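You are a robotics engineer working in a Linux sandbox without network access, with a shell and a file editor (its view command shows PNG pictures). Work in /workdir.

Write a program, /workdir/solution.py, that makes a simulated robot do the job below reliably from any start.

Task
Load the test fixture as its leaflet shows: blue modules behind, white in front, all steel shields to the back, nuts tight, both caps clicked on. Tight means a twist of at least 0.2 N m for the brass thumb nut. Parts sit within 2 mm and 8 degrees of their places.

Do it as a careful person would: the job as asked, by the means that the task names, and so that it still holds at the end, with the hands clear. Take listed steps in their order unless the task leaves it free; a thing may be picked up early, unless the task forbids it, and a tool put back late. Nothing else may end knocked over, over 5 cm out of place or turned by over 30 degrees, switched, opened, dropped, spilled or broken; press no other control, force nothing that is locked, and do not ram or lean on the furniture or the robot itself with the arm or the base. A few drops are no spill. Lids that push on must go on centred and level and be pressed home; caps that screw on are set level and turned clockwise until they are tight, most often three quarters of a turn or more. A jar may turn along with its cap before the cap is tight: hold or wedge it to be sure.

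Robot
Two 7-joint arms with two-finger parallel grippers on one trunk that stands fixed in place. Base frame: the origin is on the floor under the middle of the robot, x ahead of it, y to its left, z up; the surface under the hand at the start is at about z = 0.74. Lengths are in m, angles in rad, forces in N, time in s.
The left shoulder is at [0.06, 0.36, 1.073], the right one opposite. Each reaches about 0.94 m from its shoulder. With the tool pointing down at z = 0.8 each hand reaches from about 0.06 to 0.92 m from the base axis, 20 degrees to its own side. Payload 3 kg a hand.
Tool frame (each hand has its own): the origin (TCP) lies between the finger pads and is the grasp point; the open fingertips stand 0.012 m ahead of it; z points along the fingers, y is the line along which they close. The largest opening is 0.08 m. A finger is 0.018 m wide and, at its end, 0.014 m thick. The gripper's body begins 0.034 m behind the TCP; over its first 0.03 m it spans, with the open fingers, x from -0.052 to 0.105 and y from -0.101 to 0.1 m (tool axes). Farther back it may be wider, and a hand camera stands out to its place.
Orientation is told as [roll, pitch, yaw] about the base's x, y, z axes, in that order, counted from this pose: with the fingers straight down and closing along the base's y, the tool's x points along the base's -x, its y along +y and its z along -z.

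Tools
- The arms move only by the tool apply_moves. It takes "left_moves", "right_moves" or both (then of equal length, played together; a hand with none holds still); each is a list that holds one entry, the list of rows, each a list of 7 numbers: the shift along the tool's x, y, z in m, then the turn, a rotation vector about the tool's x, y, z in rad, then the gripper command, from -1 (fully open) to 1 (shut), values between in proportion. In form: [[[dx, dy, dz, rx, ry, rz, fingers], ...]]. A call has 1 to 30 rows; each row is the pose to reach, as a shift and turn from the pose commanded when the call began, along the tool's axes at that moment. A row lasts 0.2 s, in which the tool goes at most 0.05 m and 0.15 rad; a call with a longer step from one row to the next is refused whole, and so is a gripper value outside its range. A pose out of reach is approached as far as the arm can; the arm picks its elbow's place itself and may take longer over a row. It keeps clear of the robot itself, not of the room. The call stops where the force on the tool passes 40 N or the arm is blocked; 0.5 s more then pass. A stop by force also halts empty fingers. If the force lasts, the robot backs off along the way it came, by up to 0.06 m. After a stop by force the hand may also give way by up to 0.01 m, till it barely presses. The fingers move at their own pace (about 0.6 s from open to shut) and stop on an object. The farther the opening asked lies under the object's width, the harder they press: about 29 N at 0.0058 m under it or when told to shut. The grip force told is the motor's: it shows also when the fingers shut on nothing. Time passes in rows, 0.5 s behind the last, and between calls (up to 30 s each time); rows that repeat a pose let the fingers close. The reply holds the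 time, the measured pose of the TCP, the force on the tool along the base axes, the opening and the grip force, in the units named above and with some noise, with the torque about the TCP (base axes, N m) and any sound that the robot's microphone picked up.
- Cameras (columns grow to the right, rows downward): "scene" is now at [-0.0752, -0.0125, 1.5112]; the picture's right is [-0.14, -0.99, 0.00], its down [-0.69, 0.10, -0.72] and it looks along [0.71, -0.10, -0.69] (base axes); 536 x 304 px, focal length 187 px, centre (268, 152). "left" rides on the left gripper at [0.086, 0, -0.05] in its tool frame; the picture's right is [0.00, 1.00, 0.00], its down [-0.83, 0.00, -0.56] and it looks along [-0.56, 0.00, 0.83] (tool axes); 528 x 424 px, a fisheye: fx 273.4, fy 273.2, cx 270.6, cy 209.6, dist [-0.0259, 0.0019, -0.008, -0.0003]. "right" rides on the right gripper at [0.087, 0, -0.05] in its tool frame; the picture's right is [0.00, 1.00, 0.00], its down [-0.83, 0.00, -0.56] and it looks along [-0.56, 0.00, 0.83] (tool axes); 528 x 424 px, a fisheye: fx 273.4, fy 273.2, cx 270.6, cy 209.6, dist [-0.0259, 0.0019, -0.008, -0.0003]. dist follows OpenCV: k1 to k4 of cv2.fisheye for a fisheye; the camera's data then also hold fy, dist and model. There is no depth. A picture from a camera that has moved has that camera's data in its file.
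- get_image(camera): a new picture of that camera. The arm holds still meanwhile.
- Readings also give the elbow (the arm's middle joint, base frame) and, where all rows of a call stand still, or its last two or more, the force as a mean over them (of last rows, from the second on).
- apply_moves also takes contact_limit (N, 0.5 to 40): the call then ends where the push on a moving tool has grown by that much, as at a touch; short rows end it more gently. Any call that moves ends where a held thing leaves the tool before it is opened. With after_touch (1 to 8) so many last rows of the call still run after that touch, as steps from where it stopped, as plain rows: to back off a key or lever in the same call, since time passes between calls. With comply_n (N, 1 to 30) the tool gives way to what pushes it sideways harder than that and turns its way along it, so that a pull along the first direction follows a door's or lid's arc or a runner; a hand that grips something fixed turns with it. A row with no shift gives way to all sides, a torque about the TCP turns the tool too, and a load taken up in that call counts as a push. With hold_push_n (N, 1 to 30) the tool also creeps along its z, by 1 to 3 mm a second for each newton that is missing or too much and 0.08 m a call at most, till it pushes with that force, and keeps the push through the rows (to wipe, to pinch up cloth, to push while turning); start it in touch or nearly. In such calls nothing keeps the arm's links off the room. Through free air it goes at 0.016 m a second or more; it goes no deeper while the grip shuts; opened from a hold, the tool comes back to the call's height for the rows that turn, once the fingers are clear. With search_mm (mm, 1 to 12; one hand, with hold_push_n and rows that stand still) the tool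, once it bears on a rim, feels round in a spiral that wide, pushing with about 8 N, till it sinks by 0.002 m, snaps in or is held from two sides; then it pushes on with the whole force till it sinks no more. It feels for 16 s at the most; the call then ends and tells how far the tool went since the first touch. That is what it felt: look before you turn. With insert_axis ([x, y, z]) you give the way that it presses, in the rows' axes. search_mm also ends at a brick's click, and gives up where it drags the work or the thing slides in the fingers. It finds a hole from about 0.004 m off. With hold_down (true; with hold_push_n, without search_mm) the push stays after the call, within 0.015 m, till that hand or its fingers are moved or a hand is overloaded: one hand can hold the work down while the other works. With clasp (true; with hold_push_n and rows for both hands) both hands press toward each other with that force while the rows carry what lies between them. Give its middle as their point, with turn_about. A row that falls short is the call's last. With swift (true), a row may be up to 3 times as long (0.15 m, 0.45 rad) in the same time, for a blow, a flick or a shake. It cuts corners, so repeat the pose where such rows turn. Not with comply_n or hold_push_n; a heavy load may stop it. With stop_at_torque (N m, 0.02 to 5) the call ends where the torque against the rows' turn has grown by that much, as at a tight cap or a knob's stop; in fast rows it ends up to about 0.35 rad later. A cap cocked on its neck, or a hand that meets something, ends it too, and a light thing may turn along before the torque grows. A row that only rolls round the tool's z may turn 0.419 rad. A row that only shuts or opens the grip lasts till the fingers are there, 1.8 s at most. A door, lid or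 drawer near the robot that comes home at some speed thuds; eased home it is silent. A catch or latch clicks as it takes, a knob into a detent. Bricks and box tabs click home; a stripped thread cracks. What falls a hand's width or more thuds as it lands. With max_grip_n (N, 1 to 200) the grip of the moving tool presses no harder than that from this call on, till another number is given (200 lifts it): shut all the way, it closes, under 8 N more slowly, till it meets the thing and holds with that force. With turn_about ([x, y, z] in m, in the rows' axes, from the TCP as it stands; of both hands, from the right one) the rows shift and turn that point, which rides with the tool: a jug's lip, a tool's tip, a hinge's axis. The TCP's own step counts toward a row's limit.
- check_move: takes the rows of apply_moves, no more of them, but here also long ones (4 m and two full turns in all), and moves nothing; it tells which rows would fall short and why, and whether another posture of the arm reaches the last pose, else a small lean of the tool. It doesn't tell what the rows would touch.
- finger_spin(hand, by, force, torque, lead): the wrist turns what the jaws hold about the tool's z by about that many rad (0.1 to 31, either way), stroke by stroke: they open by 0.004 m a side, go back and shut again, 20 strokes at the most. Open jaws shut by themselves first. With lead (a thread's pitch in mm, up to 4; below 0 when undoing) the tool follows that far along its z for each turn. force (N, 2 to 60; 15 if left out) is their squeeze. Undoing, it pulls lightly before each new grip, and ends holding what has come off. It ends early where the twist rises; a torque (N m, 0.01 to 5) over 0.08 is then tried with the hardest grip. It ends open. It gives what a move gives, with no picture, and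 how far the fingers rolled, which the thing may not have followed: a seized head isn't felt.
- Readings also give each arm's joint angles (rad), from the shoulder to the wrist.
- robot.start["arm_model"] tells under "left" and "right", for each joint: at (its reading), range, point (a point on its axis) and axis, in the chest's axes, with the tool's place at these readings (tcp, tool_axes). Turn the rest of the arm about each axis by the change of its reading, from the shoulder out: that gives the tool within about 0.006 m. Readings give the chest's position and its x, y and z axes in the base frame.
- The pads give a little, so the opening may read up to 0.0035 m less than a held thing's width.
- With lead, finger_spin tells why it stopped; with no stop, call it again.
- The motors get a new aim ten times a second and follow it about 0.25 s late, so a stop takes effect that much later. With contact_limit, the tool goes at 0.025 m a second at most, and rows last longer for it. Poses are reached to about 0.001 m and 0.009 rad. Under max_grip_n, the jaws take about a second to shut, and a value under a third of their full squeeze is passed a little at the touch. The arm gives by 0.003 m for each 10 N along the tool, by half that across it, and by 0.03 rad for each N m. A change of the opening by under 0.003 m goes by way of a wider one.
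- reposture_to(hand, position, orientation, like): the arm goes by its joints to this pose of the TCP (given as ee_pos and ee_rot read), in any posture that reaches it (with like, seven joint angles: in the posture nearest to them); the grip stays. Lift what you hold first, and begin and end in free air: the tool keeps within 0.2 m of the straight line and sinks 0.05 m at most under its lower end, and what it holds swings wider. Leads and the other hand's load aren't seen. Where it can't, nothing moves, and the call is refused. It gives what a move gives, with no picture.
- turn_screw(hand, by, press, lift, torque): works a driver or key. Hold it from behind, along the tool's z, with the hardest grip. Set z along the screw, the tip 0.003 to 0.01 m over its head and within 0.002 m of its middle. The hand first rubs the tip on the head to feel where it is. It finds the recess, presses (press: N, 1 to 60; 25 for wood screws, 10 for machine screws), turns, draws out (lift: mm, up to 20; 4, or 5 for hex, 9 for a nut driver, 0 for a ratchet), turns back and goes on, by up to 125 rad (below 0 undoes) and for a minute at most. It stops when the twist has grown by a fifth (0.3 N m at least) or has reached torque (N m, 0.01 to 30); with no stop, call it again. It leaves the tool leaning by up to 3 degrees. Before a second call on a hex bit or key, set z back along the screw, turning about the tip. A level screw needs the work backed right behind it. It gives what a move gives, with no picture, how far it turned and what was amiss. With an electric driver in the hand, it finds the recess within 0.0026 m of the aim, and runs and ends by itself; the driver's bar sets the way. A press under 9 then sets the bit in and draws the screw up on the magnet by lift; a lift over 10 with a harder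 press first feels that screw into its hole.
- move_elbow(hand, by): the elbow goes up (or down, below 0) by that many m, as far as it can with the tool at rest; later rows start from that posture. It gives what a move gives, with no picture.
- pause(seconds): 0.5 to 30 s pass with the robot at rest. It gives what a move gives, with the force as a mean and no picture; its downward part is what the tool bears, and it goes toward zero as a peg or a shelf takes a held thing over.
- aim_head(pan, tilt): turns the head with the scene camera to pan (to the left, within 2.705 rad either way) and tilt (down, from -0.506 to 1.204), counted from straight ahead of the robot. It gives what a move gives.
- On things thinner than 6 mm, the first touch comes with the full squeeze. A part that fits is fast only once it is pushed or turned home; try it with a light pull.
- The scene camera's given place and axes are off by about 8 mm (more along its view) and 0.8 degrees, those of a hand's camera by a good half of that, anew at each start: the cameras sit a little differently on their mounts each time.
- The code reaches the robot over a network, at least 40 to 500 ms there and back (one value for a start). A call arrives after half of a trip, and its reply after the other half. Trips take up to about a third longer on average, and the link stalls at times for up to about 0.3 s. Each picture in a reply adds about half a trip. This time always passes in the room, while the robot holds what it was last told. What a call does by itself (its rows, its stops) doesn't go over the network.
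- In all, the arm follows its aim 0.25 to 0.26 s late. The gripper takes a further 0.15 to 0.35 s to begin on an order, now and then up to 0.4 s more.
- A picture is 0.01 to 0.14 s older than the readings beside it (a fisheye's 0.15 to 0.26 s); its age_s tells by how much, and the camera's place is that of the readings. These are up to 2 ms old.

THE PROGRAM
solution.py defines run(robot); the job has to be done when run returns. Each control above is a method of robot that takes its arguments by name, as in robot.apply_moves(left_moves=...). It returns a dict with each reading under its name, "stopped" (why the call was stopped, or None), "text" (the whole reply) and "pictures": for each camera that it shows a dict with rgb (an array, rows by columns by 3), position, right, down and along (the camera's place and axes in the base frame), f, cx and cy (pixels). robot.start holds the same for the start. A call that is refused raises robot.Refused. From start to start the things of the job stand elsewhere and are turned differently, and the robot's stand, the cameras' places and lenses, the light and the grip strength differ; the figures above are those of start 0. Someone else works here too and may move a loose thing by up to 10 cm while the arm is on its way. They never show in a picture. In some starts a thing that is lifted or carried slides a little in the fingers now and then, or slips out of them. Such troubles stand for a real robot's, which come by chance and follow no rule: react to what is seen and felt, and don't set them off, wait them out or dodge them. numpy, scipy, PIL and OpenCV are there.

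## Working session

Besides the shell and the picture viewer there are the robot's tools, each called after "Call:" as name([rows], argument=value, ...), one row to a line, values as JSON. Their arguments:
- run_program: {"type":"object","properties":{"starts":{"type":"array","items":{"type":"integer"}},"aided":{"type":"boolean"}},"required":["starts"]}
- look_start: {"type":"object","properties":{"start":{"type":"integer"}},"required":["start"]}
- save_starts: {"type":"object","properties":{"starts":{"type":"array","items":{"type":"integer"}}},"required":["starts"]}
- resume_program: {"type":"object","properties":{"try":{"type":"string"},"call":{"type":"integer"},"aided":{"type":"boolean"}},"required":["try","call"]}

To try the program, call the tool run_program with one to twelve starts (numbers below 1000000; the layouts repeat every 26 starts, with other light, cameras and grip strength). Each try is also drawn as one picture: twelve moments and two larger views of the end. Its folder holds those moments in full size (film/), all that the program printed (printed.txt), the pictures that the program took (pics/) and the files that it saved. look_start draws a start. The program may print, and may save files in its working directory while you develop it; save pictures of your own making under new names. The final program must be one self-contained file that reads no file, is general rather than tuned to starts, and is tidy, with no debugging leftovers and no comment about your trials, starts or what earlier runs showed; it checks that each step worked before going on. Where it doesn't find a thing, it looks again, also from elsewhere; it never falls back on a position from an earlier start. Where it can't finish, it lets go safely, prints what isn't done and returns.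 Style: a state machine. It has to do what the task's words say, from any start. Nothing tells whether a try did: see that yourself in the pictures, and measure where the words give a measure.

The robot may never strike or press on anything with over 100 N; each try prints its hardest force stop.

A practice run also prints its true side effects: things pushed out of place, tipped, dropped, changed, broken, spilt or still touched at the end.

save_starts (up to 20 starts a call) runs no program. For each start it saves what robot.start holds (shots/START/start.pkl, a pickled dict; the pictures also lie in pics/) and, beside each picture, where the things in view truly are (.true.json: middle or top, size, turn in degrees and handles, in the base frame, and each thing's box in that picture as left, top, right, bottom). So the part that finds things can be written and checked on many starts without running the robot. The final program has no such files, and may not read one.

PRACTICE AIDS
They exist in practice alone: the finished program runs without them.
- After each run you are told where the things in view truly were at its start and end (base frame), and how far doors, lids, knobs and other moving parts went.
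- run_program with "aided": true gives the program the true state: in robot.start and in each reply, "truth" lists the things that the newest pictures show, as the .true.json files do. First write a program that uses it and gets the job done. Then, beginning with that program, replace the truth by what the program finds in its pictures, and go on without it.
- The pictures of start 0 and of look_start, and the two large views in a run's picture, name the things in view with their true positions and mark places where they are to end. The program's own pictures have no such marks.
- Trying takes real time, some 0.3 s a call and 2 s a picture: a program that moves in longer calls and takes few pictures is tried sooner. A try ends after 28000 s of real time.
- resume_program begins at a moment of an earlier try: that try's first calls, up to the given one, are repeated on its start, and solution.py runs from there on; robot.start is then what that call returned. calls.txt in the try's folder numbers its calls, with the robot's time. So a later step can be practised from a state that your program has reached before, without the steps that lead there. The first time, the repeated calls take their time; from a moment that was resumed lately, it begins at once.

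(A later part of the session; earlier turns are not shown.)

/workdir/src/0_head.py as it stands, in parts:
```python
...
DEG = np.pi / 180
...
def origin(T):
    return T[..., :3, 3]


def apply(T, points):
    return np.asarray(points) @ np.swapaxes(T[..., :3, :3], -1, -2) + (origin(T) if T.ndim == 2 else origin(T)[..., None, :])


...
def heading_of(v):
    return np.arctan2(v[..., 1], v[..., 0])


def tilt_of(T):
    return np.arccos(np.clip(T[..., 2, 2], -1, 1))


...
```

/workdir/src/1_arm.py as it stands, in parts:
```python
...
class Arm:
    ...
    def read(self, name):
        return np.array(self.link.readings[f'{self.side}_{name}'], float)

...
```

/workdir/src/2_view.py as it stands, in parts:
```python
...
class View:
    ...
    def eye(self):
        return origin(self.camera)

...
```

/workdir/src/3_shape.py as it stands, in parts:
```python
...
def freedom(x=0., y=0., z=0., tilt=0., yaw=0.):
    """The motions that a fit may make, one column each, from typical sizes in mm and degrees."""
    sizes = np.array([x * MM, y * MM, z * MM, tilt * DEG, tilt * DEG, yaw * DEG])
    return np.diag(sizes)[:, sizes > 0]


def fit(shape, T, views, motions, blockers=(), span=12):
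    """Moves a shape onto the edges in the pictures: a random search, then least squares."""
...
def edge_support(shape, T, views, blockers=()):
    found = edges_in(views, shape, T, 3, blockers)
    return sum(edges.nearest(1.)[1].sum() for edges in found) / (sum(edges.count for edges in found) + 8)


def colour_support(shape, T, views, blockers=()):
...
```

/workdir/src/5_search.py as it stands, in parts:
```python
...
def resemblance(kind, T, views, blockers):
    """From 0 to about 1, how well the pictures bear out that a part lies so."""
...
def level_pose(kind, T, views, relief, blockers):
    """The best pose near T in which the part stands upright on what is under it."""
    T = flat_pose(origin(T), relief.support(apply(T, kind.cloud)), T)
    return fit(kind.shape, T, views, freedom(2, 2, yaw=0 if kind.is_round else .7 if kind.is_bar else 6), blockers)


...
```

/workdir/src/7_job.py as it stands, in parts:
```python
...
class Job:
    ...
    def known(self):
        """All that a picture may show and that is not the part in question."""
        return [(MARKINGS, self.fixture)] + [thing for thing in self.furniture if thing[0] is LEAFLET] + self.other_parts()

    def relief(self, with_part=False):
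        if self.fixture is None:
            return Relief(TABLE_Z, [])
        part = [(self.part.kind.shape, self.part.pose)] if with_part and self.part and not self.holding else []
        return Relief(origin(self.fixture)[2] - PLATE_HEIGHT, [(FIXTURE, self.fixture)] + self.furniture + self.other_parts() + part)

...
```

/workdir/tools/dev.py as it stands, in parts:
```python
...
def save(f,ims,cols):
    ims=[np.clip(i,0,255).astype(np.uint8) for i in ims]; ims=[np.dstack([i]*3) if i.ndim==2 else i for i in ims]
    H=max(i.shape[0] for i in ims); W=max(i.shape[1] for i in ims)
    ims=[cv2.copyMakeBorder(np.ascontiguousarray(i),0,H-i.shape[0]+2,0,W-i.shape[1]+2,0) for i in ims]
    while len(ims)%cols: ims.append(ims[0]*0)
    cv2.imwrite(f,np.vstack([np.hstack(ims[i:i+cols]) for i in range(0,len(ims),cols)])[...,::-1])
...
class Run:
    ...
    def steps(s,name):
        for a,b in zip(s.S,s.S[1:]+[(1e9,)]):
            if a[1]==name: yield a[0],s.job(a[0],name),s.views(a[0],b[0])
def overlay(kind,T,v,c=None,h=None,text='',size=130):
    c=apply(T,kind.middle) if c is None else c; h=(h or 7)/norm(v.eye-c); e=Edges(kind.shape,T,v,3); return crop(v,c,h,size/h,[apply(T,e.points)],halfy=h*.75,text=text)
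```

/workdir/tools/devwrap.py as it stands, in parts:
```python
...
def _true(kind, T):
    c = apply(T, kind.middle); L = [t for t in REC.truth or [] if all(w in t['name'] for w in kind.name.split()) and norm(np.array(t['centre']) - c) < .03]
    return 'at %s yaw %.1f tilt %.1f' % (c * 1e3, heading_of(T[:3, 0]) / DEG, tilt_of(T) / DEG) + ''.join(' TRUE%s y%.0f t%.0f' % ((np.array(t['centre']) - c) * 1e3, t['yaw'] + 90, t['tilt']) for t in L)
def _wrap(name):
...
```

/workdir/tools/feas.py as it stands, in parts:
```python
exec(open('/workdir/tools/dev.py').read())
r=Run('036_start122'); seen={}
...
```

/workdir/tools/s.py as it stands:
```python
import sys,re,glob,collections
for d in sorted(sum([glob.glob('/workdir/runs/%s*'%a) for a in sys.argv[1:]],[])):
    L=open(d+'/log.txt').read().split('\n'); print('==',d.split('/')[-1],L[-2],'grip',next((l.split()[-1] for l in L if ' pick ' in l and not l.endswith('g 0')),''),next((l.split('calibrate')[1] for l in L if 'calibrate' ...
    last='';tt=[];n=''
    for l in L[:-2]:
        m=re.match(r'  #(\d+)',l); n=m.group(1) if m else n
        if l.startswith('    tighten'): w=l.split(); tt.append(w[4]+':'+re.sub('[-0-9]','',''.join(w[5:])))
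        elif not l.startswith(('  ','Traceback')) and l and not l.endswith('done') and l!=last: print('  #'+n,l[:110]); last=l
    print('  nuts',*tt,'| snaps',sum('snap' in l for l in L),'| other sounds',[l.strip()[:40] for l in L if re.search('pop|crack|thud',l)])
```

```bash
cd /workdir && sed -i "s/re.sub('\[-0-9\]','',''.join(w\[5:\]))/''.join(w[5:])/" tools/s.py && cat > /tmp/a.py <<'E'
exec(open('/workdir/tools/dev.py').read())
ims=[]
def polish(kind,T,V,known):
    best=(resemblance(kind,T,V,known),T)
    for reach in (3,3,3,2,2,2,1,1,.5):
        m=freedom(2,2,2,1,1)*reach*[1,1,1,1,4,1]; m=np.kron(np.eye(2),best[1][:3,:3])@m
        U=fit(kind.shape,best[1],V,m,known,span=int(8+8*reach)); best=max(best,(resemblance(kind,U,V,known),U),key=first_item)
    return best
for d,ns in (('035_start108',[92]),('033_start52',[99,120]),('033_start53',[144]),('033_start59',[141,196,223,244]),('036_start124',[98,120,141,146,164,171,200])):
    r=Run(d)
    for n,j,V in r.steps('inspect'):
        if n not in ns: continue
        kind=j.part.kind; T=[s for s in r.S if s[0]>n][0][2]; T=T['parts'][T['part']][1] if T['part'] is not None else j.part.pose; known=j.known(); t=time.time()
        m,U=polish(kind,T,V,known)
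        print(d,n,'before %.2f'%resemblance(kind,T,V,known),'after %.2f e %.2f c %.2f'%(m,edge_support(kind.shape,U,V,known),colour_support(kind.shape,U,V,known)),(apply(U,kind.middle)*1e3).round(1),'yaw %.1f tilt %.1f'%(heading_of(U[:3,1])/DEG,tilt_of(U)/DEG),'%.1fs'%(time.time()-t))
        if d[-3:]=='108': L=level_pose(kind,j.part.pose,V,j.relief(),known); print('  level',origin(j.part.pose)*1e3,origin(L)*1e3,resemblance(kind,L,V,known)); ims.append(overlay(kind,L,V[0],h=36,text='level',size=210))
        if (d[-3:],n) in(('108',92),('t53',144),('t59',196),('t59',244),('124',120)): ims.append(overlay(kind,U,V[0],h=36,text=str(n),size=210))
save('/workdir/view/a.png',ims,3)
E
python3 /tmp/a.py
```

```text
035_start108 92 before 0.81 after 0.83 e 0.66 c 0.94 [ 730.1 -341.8  740. ] yaw 94.1 tilt 1.5 0.6s
  level [ 730.14 -340.97  739.27] [ 726.81 -343.69  739.27] 0.5681725509731997
033_start52 99 before 0.56 after 0.74 e 0.69 c 0.78 [ 802.8 -165.3  758.2] yaw 85.3 tilt 177.7 0.9s
033_start52 120 before 0.58 after 0.76 e 0.65 c 0.86 [ 803.2 -165.   758.1] yaw 85.4 tilt 177.5 0.9s
033_start53 144 before 0.41 after 0.69 e 0.57 c 0.90 [ 808.7 -147.2  757.9] yaw -88.9 tilt 176.3 0.7s
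033_start59 141 before 0.53 after 0.54 e 0.63 c 0.56 [801.7 -94.9 770.8] yaw 108.3 tilt 89.2 0.7s
033_start59 196 before 0.24 after 0.34 e 0.58 c 0.29 [ 662.8 -187.5  756.7] yaw 80.8 tilt 89.2 0.7s
033_start59 223 before 0.19 after 0.34 e 0.47 c 0.43 [ 668.4 -187.5  758.4] yaw 81.0 tilt 72.8 0.7s
033_start59 244 before 0.28 after 0.35 e 0.60 c 0.29 [ 662.9 -187.3  756.6] yaw 80.7 tilt 89.0 0.7s
036_start124 98 before 0.71 after 0.80 e 0.65 c 0.93 [782.  -50.5 790.7] yaw 92.3 tilt 6.1 1.2s
036_start124 120 before 0.56 after 0.72 e 0.61 c 0.87 [782.3 -50.2 790.8] yaw 92.0 tilt 6.2 1.1s
036_start124 141 before 0.48 after 0.52 e 0.43 c 0.91 [787.9 -59.6 782.4] yaw 96.5 tilt 5.0 1.3s
036_start124 146 before 0.57 after 0.59 e 0.47 c 0.95 [788.5 -48.3 780. ] yaw 95.4 tilt 7.8 1.2s
036_start124 164 before 0.56 after 0.84 e 0.68 c 0.93 [779.9 -50.3 789.9] yaw -88.9 tilt 6.7 1.2s
036_start124 171 before 0.34 after 0.73 e 0.61 c 0.90 [780.1 -50.1 790.6] yaw -89.1 tilt 7.0 1.4s
036_start124 200 before 0.73 after 0.73 e 0.59 c 0.94 [779.4 -50.5 784.2] yaw -89.5 tilt 174.1 1.1s
```

View /workdir/view/a.png

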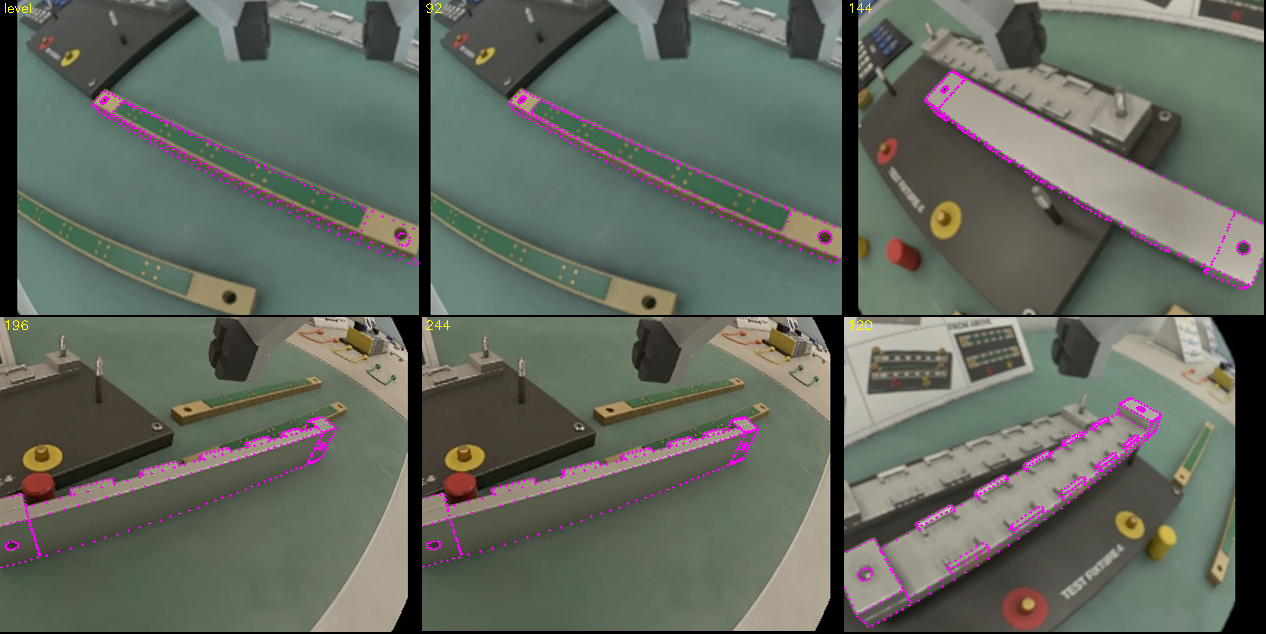

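```bash
cd /workdir && cp -r src /tmp/src_036 && sed -n 1,135p src/0_head.py
```

```text
"""Loads the test fixture: two nest bars, ten modules, two contact bars, four nuts, two caps.

A state machine (class Job) finds the fixture and calibrates both hand cameras on it. Then it takes the
leaflet's steps in their order: look at a part, plan a grasp, pick, carry, set down, check. A part that one
grasp cannot bring home is set down on the table and taken anew. Lengths are in m and angles in rad.
"""
import contextlib
import itertools
import operator

import cv2
import numpy as np
from scipy import ndimage
from scipy.spatial.transform import Rotation

MM = 1e-3
DEG = np.pi / 180
X, Y, Z = np.eye(3)
RANDOM = np.random.default_rng(0)

TABLE_Z = .74
PLATE_HEIGHT = 14 * MM

# The fixture's own frame lies on the plate, midway between the terminals: x to the back, y to the left.
TERMINAL_Y = 55 * MM
FRONT_ROW, BACK_ROW = 44.2 * MM, 116.2 * MM
STUD_Y = 122 * MM
STUD_HEIGHT = 41 * MM
POCKETS_Y = np.arange(-2, 3) * 38 * MM
LENS_X = -4       # mm from a module's middle; its shield is on the other side


class Trouble(Exception):
    """A step went wrong in a way that a fresh look may put right."""


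class CannotFinish(Exception):
    """The job cannot go on."""


# ------------------------------------------------------------------------------------------- geometry

def norm(v):
    return np.linalg.norm(v, axis=-1)


def unit(v):
    return v / np.maximum(norm(v), 1e-12)[..., None]


def dot(a, b):
    return (a * b).sum(-1)


def wrap(angle):
    return (angle + np.pi) % (2 * np.pi) - np.pi


def pose(position=(0, 0, 0), turn=(0, 0, 0)):
    """4 x 4 poses from positions and rotation vectors."""
    position, turn = np.broadcast_arrays(position, turn)
    T = np.zeros((*turn.shape[:-1], 4, 4))
    T[..., :3, :3] = Rotation.from_rotvec(turn.reshape(-1, 3).astype(float)).as_matrix().reshape(*turn.shape, 3)
    T[..., :3, 3], T[..., 3, 3] = position, 1
    return T


def origin(T):
    return T[..., :3, 3]


def apply(T, points):
    return np.asarray(points) @ np.swapaxes(T[..., :3, :3], -1, -2) + (origin(T) if T.ndim == 2 else origin(T)[..., None, :])


def shifted(T, by):
    shift = np.zeros((*np.shape(by)[:-1], 4, 4))
    shift[..., :3, 3] = by
    return T + shift


def nudged(T, motion):
    """T shifted by motion[:3] and turned about its own origin by motion[3:], both in base axes."""
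    return pose(origin(T) + motion[..., :3], motion[..., 3:]) @ shifted(T, -origin(T))


def motion_between(A, B):
    """The motion that nudges A into B."""
    return np.r_[origin(B) - origin(A), Rotation.from_matrix(B[:3, :3] @ A[:3, :3].T).as_rotvec()]


def heading_of(v):
    return np.arctan2(v[..., 1], v[..., 0])


def tilt_of(T):
    return np.arccos(np.clip(T[..., 2, 2], -1, 1))


def flat_pose(position, height, T):
    """The level pose over or under a position that is turned like T."""
    return pose([*position[:2], height], heading_of(T[:3, 0]) * Z)


def turns(degrees):
    """Poses turned about the vertical."""
    return pose(turn=np.array(degrees)[..., None] * DEG * Z)


def tool_pose(position, heading=0., pitch=0., roll=0.):
    """Fingers down with the camera facing along heading; pitch leans the fingertips that way."""
    return pose(position, heading * Z) @ pose(turn=-pitch * Y) @ pose(turn=roll * X) @ pose(turn=np.pi * Y)


def grid(*axes):
    return np.stack(np.meshgrid(*axes, indexing='ij'), -1)


def fill_boxes(boxes, spacing):
    """Points throughout some axis-aligned boxes, each given by its low and high corner."""
    blocks = [grid(*[np.linspace(a, b, int((b - a) / spacing) + 2) for a, b in box.T]) for box in boxes]
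    return np.concatenate([block.reshape(-1, 3) for block in blocks])


def entry_into_boxes(eye, rays, low, high):
    """How many ray lengths from the eye each ray enters the first of some axis-aligned boxes."""
    eye, inverse = eye[..., None, :], 1 / np.where(abs(rays) < 1e-9, 1e-9, rays)[..., None, :]
    a, b = (low - eye) * inverse, (high - eye) * inverse
    near, far = np.minimum(a, b).max(-1), np.maximum(a, b).min(-1)
    return np.where((near < far) & (near > 0), near, np.inf).min(-1, initial=np.inf)


inv = np.linalg.inv
first_item = operator.itemgetter(0)
```

```bash
cd /workdir && wc -l src/*.py && ls tools && cat tools/mk.sh && cat src/0_head.py src/1_arm.py
```

```text
  135 src/0_head.py
  157 src/1_arm.py
   97 src/2_view.py
  280 src/3_shape.py
  134 src/4_kinds.py
  216 src/5_search.py
  200 src/6_plan.py
  445 src/7_job.py
 1664 total
ba.py
ba1.py
base.py
base2.py
c.py
dev.py
devwrap.py
drops.py
ed.py
f.sh
feas.py
kin.py
l.sh
m.py
mk.sh
mkexp.py
mock.py
mont.py
n.py
n2.py
nutexp.py
ortho.py
s.py
t1.py
t2.py
t3.py
t4.py
t5.py
t6.py
t7.py
t8.py
cd /workdir && cat src/[0-9]*.py tools/devwrap.py > solution.py && python3 -c "import solution"
"""Loads the test fixture: two nest bars, ten modules, two contact bars, four nuts, two caps.

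A state machine (class Job) finds the fixture and calibrates both hand cameras on it. Then it takes the
leaflet's steps in their order: look at a part, plan a grasp, pick, carry, set down, check. A part that one
grasp cannot bring home is set down on the table and taken anew. Lengths are in m and angles in rad.
"""
import contextlib
import itertools
import operator

import cv2
import numpy as np
from scipy import ndimage
from scipy.spatial.transform import Rotation

MM = 1e-3
DEG = np.pi / 180
X, Y, Z = np.eye(3)
RANDOM = np.random.default_rng(0)

TABLE_Z = .74
PLATE_HEIGHT = 14 * MM

# The fixture's own frame lies on the plate, midway between the terminals: x to the back, y to the left.
TERMINAL_Y = 55 * MM
FRONT_ROW, BACK_ROW = 44.2 * MM, 116.2 * MM
STUD_Y = 122 * MM
STUD_HEIGHT = 41 * MM
POCKETS_Y = np.arange(-2, 3) * 38 * MM
LENS_X = -4       # mm from a module's middle; its shield is on the other side


class Trouble(Exception):
    """A step went wrong in a way that a fresh look may put right."""


class CannotFinish(Exception):
    """The job cannot go on."""


# ------------------------------------------------------------------------------------------- geometry

def norm(v):
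    return np.linalg.norm(v, axis=-1)


def unit(v):
    return v / np.maximum(norm(v), 1e-12)[..., None]


def dot(a, b):
    return (a * b).sum(-1)


def wrap(angle):
    return (angle + np.pi) % (2 * np.pi) - np.pi


def pose(position=(0, 0, 0), turn=(0, 0, 0)):
    """4 x 4 poses from positions and rotation vectors."""
    position, turn = np.broadcast_arrays(position, turn)
    T = np.zeros((*turn.shape[:-1], 4, 4))
    T[..., :3, :3] = Rotation.from_rotvec(turn.reshape(-1, 3).astype(float)).as_matrix().reshape(*turn.shape, 3)
    T[..., :3, 3], T[..., 3, 3] = position, 1
    return T


def origin(T):
    return T[..., :3, 3]


def apply(T, points):
    return np.asarray(points) @ np.swapaxes(T[..., :3, :3], -1, -2) + (origin(T) if T.ndim == 2 else origin(T)[..., None, :])


def shifted(T, by):
    shift = np.zeros((*np.shape(by)[:-1], 4, 4))
    shift[..., :3, 3] = by
    return T + shift


def nudged(T, motion):
    """T shifted by motion[:3] and turned about its own origin by motion[3:], both in base axes."""
    return pose(origin(T) + motion[..., :3], motion[..., 3:]) @ shifted(T, -origin(T))


def motion_between(A, B):
    """The motion that nudges A into B."""
    return np.r_[origin(B) - origin(A), Rotation.from_matrix(B[:3, :3] @ A[:3, :3].T).as_rotvec()]


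def heading_of(v):
    return np.arctan2(v[..., 1], v[..., 0])


def tilt_of(T):
    return np.arccos(np.clip(T[..., 2, 2], -1, 1))


def flat_pose(position, height, T):
    """The level pose over or under a position that is turned like T."""
    return pose([*position[:2], height], heading_of(T[:3, 0]) * Z)


def turns(degrees):
    """Poses turned about the vertical."""
    return pose(turn=np.array(degrees)[..., None] * DEG * Z)


def tool_pose(position, heading=0., pitch=0., roll=0.):
    """Fingers down with the camera facing along heading; pitch leans the fingertips that way."""
    return pose(position, heading * Z) @ pose(turn=-pitch * Y) @ pose(turn=roll * X) @ pose(turn=np.pi * Y)


def grid(*axes):
    return np.stack(np.meshgrid(*axes, indexing='ij'), -1)


def fill_boxes(boxes, spacing):
    """Points throughout some axis-aligned boxes, each given by its low and high corner."""
    blocks = [grid(*[np.linspace(a, b, int((b - a) / spacing) + 2) for a, b in box.T]) for box in boxes]
    return np.concatenate([block.reshape(-1, 3) for block in blocks])


def entry_into_boxes(eye, rays, low, high):
    """How many ray lengths from the eye each ray enters the first of some axis-aligned boxes."""
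    eye, inverse = eye[..., None, :], 1 / np.where(abs(rays) < 1e-9, 1e-9, rays)[..., None, :]
    a, b = (low - eye) * inverse, (high - eye) * inverse
    near, far = np.minimum(a, b).max(-1), np.maximum(a, b).min(-1)
    return np.where((near < far) & (near > 0), near, np.inf).min(-1, initial=np.inf)


inv = np.linalg.inv
first_item = operator.itemgetter(0)


# ------------------------------------------------------------------------------------------- the arms

class Link:
    """Calls the robot and keeps its newest readings and all that it heard."""

    def __init__(self, robot):
        self.robot = robot
        self.readings = robot.start
        self.sounds = []
        self.stops = 0

    def call(self, control, **arguments):
        self.readings = getattr(self.robot, control)(**arguments)
        self.stops += bool(self.readings['stopped'])
        if self.readings.get('heard'):
            self.sounds.append(str(self.readings['heard']))
        return self.readings


class Arm:
    ARM_LENGTH, HAND_LENGTH, WRIST_OFFSET = .7194, .207, .088
    TWIST_RANGE = 150 * DEG
    FULL_OPENING = .08
    FELL_SHORT = 'it fell short'
    SCATTER = np.diag([.7 * MM] * 3 + [.0035] * 3) ** 2       # of the poses reached about those commanded
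    CAMERA, GAZE = np.array([.087, 0, -.05]), np.array([-.563, 0, .826])

    def __init__(self, link, side):
        self.link, self.side = link, side
        self.sign = 1 if side == 'left' else -1
        self.shoulder = np.array([.06, .36 * self.sign, 1.073])
        self.home = tool_pose([.7, .6 * self.sign, .98])     # well out, as the shoulder may flip over nearer in
        self.mount = np.eye(4)                # the camera's true pose, counted from its stated one
        self.balance = np.ones(3)             # colour gains that even out the camera's cast
        self.opening = self.FULL_OPENING
        self.aim = self.pose                  # the commanded pose, from which rows count, as reckoned
        self.doubt, self.stops = self.SCATTER, 0

    def read(self, name):
        return np.array(self.link.readings[f'{self.side}_{name}'], float)

    @property
    def pose(self):
        roll, pitch, yaw = self.read('ee_rot')
        return tool_pose(self.read('ee_pos'), yaw, -pitch, roll)

    @property
    def width(self):
        return float(self.read('width'))

    @property
    def force(self):
        return self.read('mean force' if f'{self.side}_mean force' in self.link.readings else 'wrist_force')

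    def slack(self, T):
        """How much farther than these poses the arm could stretch."""
        z = T[..., :3, 2]
        wrist = origin(T) - self.HAND_LENGTH * z - self.shoulder
        along = dot(wrist, z)
        return self.ARM_LENGTH - np.hypot(along, norm(wrist - along[..., None] * z) - self.WRIST_OFFSET)

    def wrist_axes(self, position, z):
        """The tool's x and y with the last joint in the middle of its range."""
        forearm = unit((position - self.HAND_LENGTH * z - self.shoulder) * [1, 1, 0]) - .3 * Z
        x = unit(dot(forearm, z)[..., None] * z - forearm)
        x = unit(x + self.sign * np.cross(z, x))
        return x, np.cross(z, x)

    def twist(self, T):
        """How far these poses take the last joint from the middle of its range."""
        x, y = self.wrist_axes(origin(T), T[..., :3, 2])
        return np.arctan2(dot(T[..., :3, 0], y), dot(T[..., :3, 0], x))

    def reaches(self, T, slack=5 * MM):
        outward = unit((origin(T) - self.shoulder) * [1, 1, 0])
        return (self.slack(T) > slack) & (abs(self.twist(T)) < self.TWIST_RANGE) & (dot(T[..., :3, 2], outward) > -.45)

    def way(self, start, goal, step=.04):
        """Poses on the straight line to the goal, the wrist turning the way round that its joint allows."""
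        twists = self.twist(start), self.twist(goal)
        lean = np.arccos(np.clip(start[:3, 2] @ goal[:3, 2], -1, 1))
        count = max(norm(origin(goal) - origin(start)) / step, (abs(twists[1] - twists[0]) + 1.3 * lean) / .1)
        poses = []
        for t in np.linspace(0, 1, int(count) + 2)[1:]:
            T = (1 - t) * start + t * goal
            z, twist = unit(T[:3, 2]), (1 - t) * twists[0] + t * twists[1]
            x, y = self.wrist_axes(origin(T), z)
            x = x * np.cos(twist) + y * np.sin(twist)
            T[:3, :3] = np.stack([x, np.cross(z, x), z], 1)
            poses.append(T)
        return poses

    def follow(self, poses, free=True, **options):
        """Moves through the poses; tells why it stopped early, or None. free: they end out of contact."""
        if self.stops != self.link.stops:
            self.doubt = self.doubt + self.SCATTER
        steps = [self.aim]
        for T in poses:
            last, motion = steps[-1], motion_between(steps[-1], T)
            count = int(max(norm(motion[:3]) / .047, norm(motion[3:]) / .142) / (3 if 'swift' in options else 1)) + 1
            steps += [nudged(last, motion * (i + 1) / count) for i in range(count)]
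        for first in range(1, len(steps), 30):
            batch = steps[first:first + 30]
            fingers = 1 - 2 * self.opening / self.FULL_OPENING
            rows = [[*motion_between(np.eye(4), inv(self.aim) @ T).tolist(), fingers] for T in batch]
            stopped = self.link.call('apply_moves', **{f'{self.side}_moves': [rows]}, **options)['stopped']
            self.reckon(batch[-1], stopped)
            if stopped:
                return stopped
        return self.take_bearings() if free else None

    def reckon(self, goal, stopped):
        """Keeps track of the commanded pose and its covariance. A stop may reset the command of either hand."""
        lever = np.eye(6)
        lever[:3, 3:] = np.cross(origin(goal) - origin(self.aim), np.eye(3))
        self.aim, self.doubt = goal, lever @ self.doubt @ lever.T + .003 * self.SCATTER
        if stopped and "row's line" in stopped:
            self.aim = shifted(goal, origin(self.pose) - origin(goal))
            self.doubt[:3, :3] += np.eye(3) * MM ** 2
        elif stopped:
            self.aim, self.doubt = self.pose, self.SCATTER
        self.stops = self.link.stops

    def take_bearings(self):
        """Corrects the reckoned command by the pose reached in free air; tells if that is far off."""
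        error, spread = motion_between(self.aim, self.pose), self.doubt + self.SCATTER
        if error @ inv(spread) @ error > 10 ** 2:
            self.aim, self.doubt = self.pose, 4 * self.SCATTER
            return self.FELL_SHORT
        gain = self.doubt @ inv(spread)
        self.aim, self.doubt = nudged(self.aim, gain @ error), self.doubt - gain @ self.doubt
        return None

    def move(self, goal, step=.04, rest=0, **options):
        return self.follow(self.way(self.aim, goal, step) + [goal] * rest, **options)

    def unwind(self):
        """Goes home by the joints, if it can, into the posture with the elbow on top. It has to be high in free air."""
        swing = -float(heading_of(origin(self.home) - self.shoulder))
        with contextlib.suppress(self.link.robot.Refused):
            reply = self.link.call('reposture_to', hand=self.side, position=origin(self.home).tolist(),
                                   orientation=[0., 0., 0.], like=[swing, .5, 0., 1.6, 0., 1., swing])
            self.aim, self.doubt = self.pose if reply['stopped'] else self.home, self.SCATTER

    def grip(self, opening, **options):
        self.opening = float(np.clip(opening, 0, self.FULL_OPENING))
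        self.follow([self.aim] * 2, free=False, **options)

    def viewpoint(self, target, distance, heading=0., pitch=0., roll=0.):
        """The tool pose from which the camera looks straight at the target."""
        T = tool_pose(target, heading, pitch, roll)
        return shifted(T, -T[:3, :3] @ (self.CAMERA + distance * self.GAZE))

    def picture(self):
        return View(self.link.robot.get_image(camera=self.side)['pictures'][self.side], self)
```

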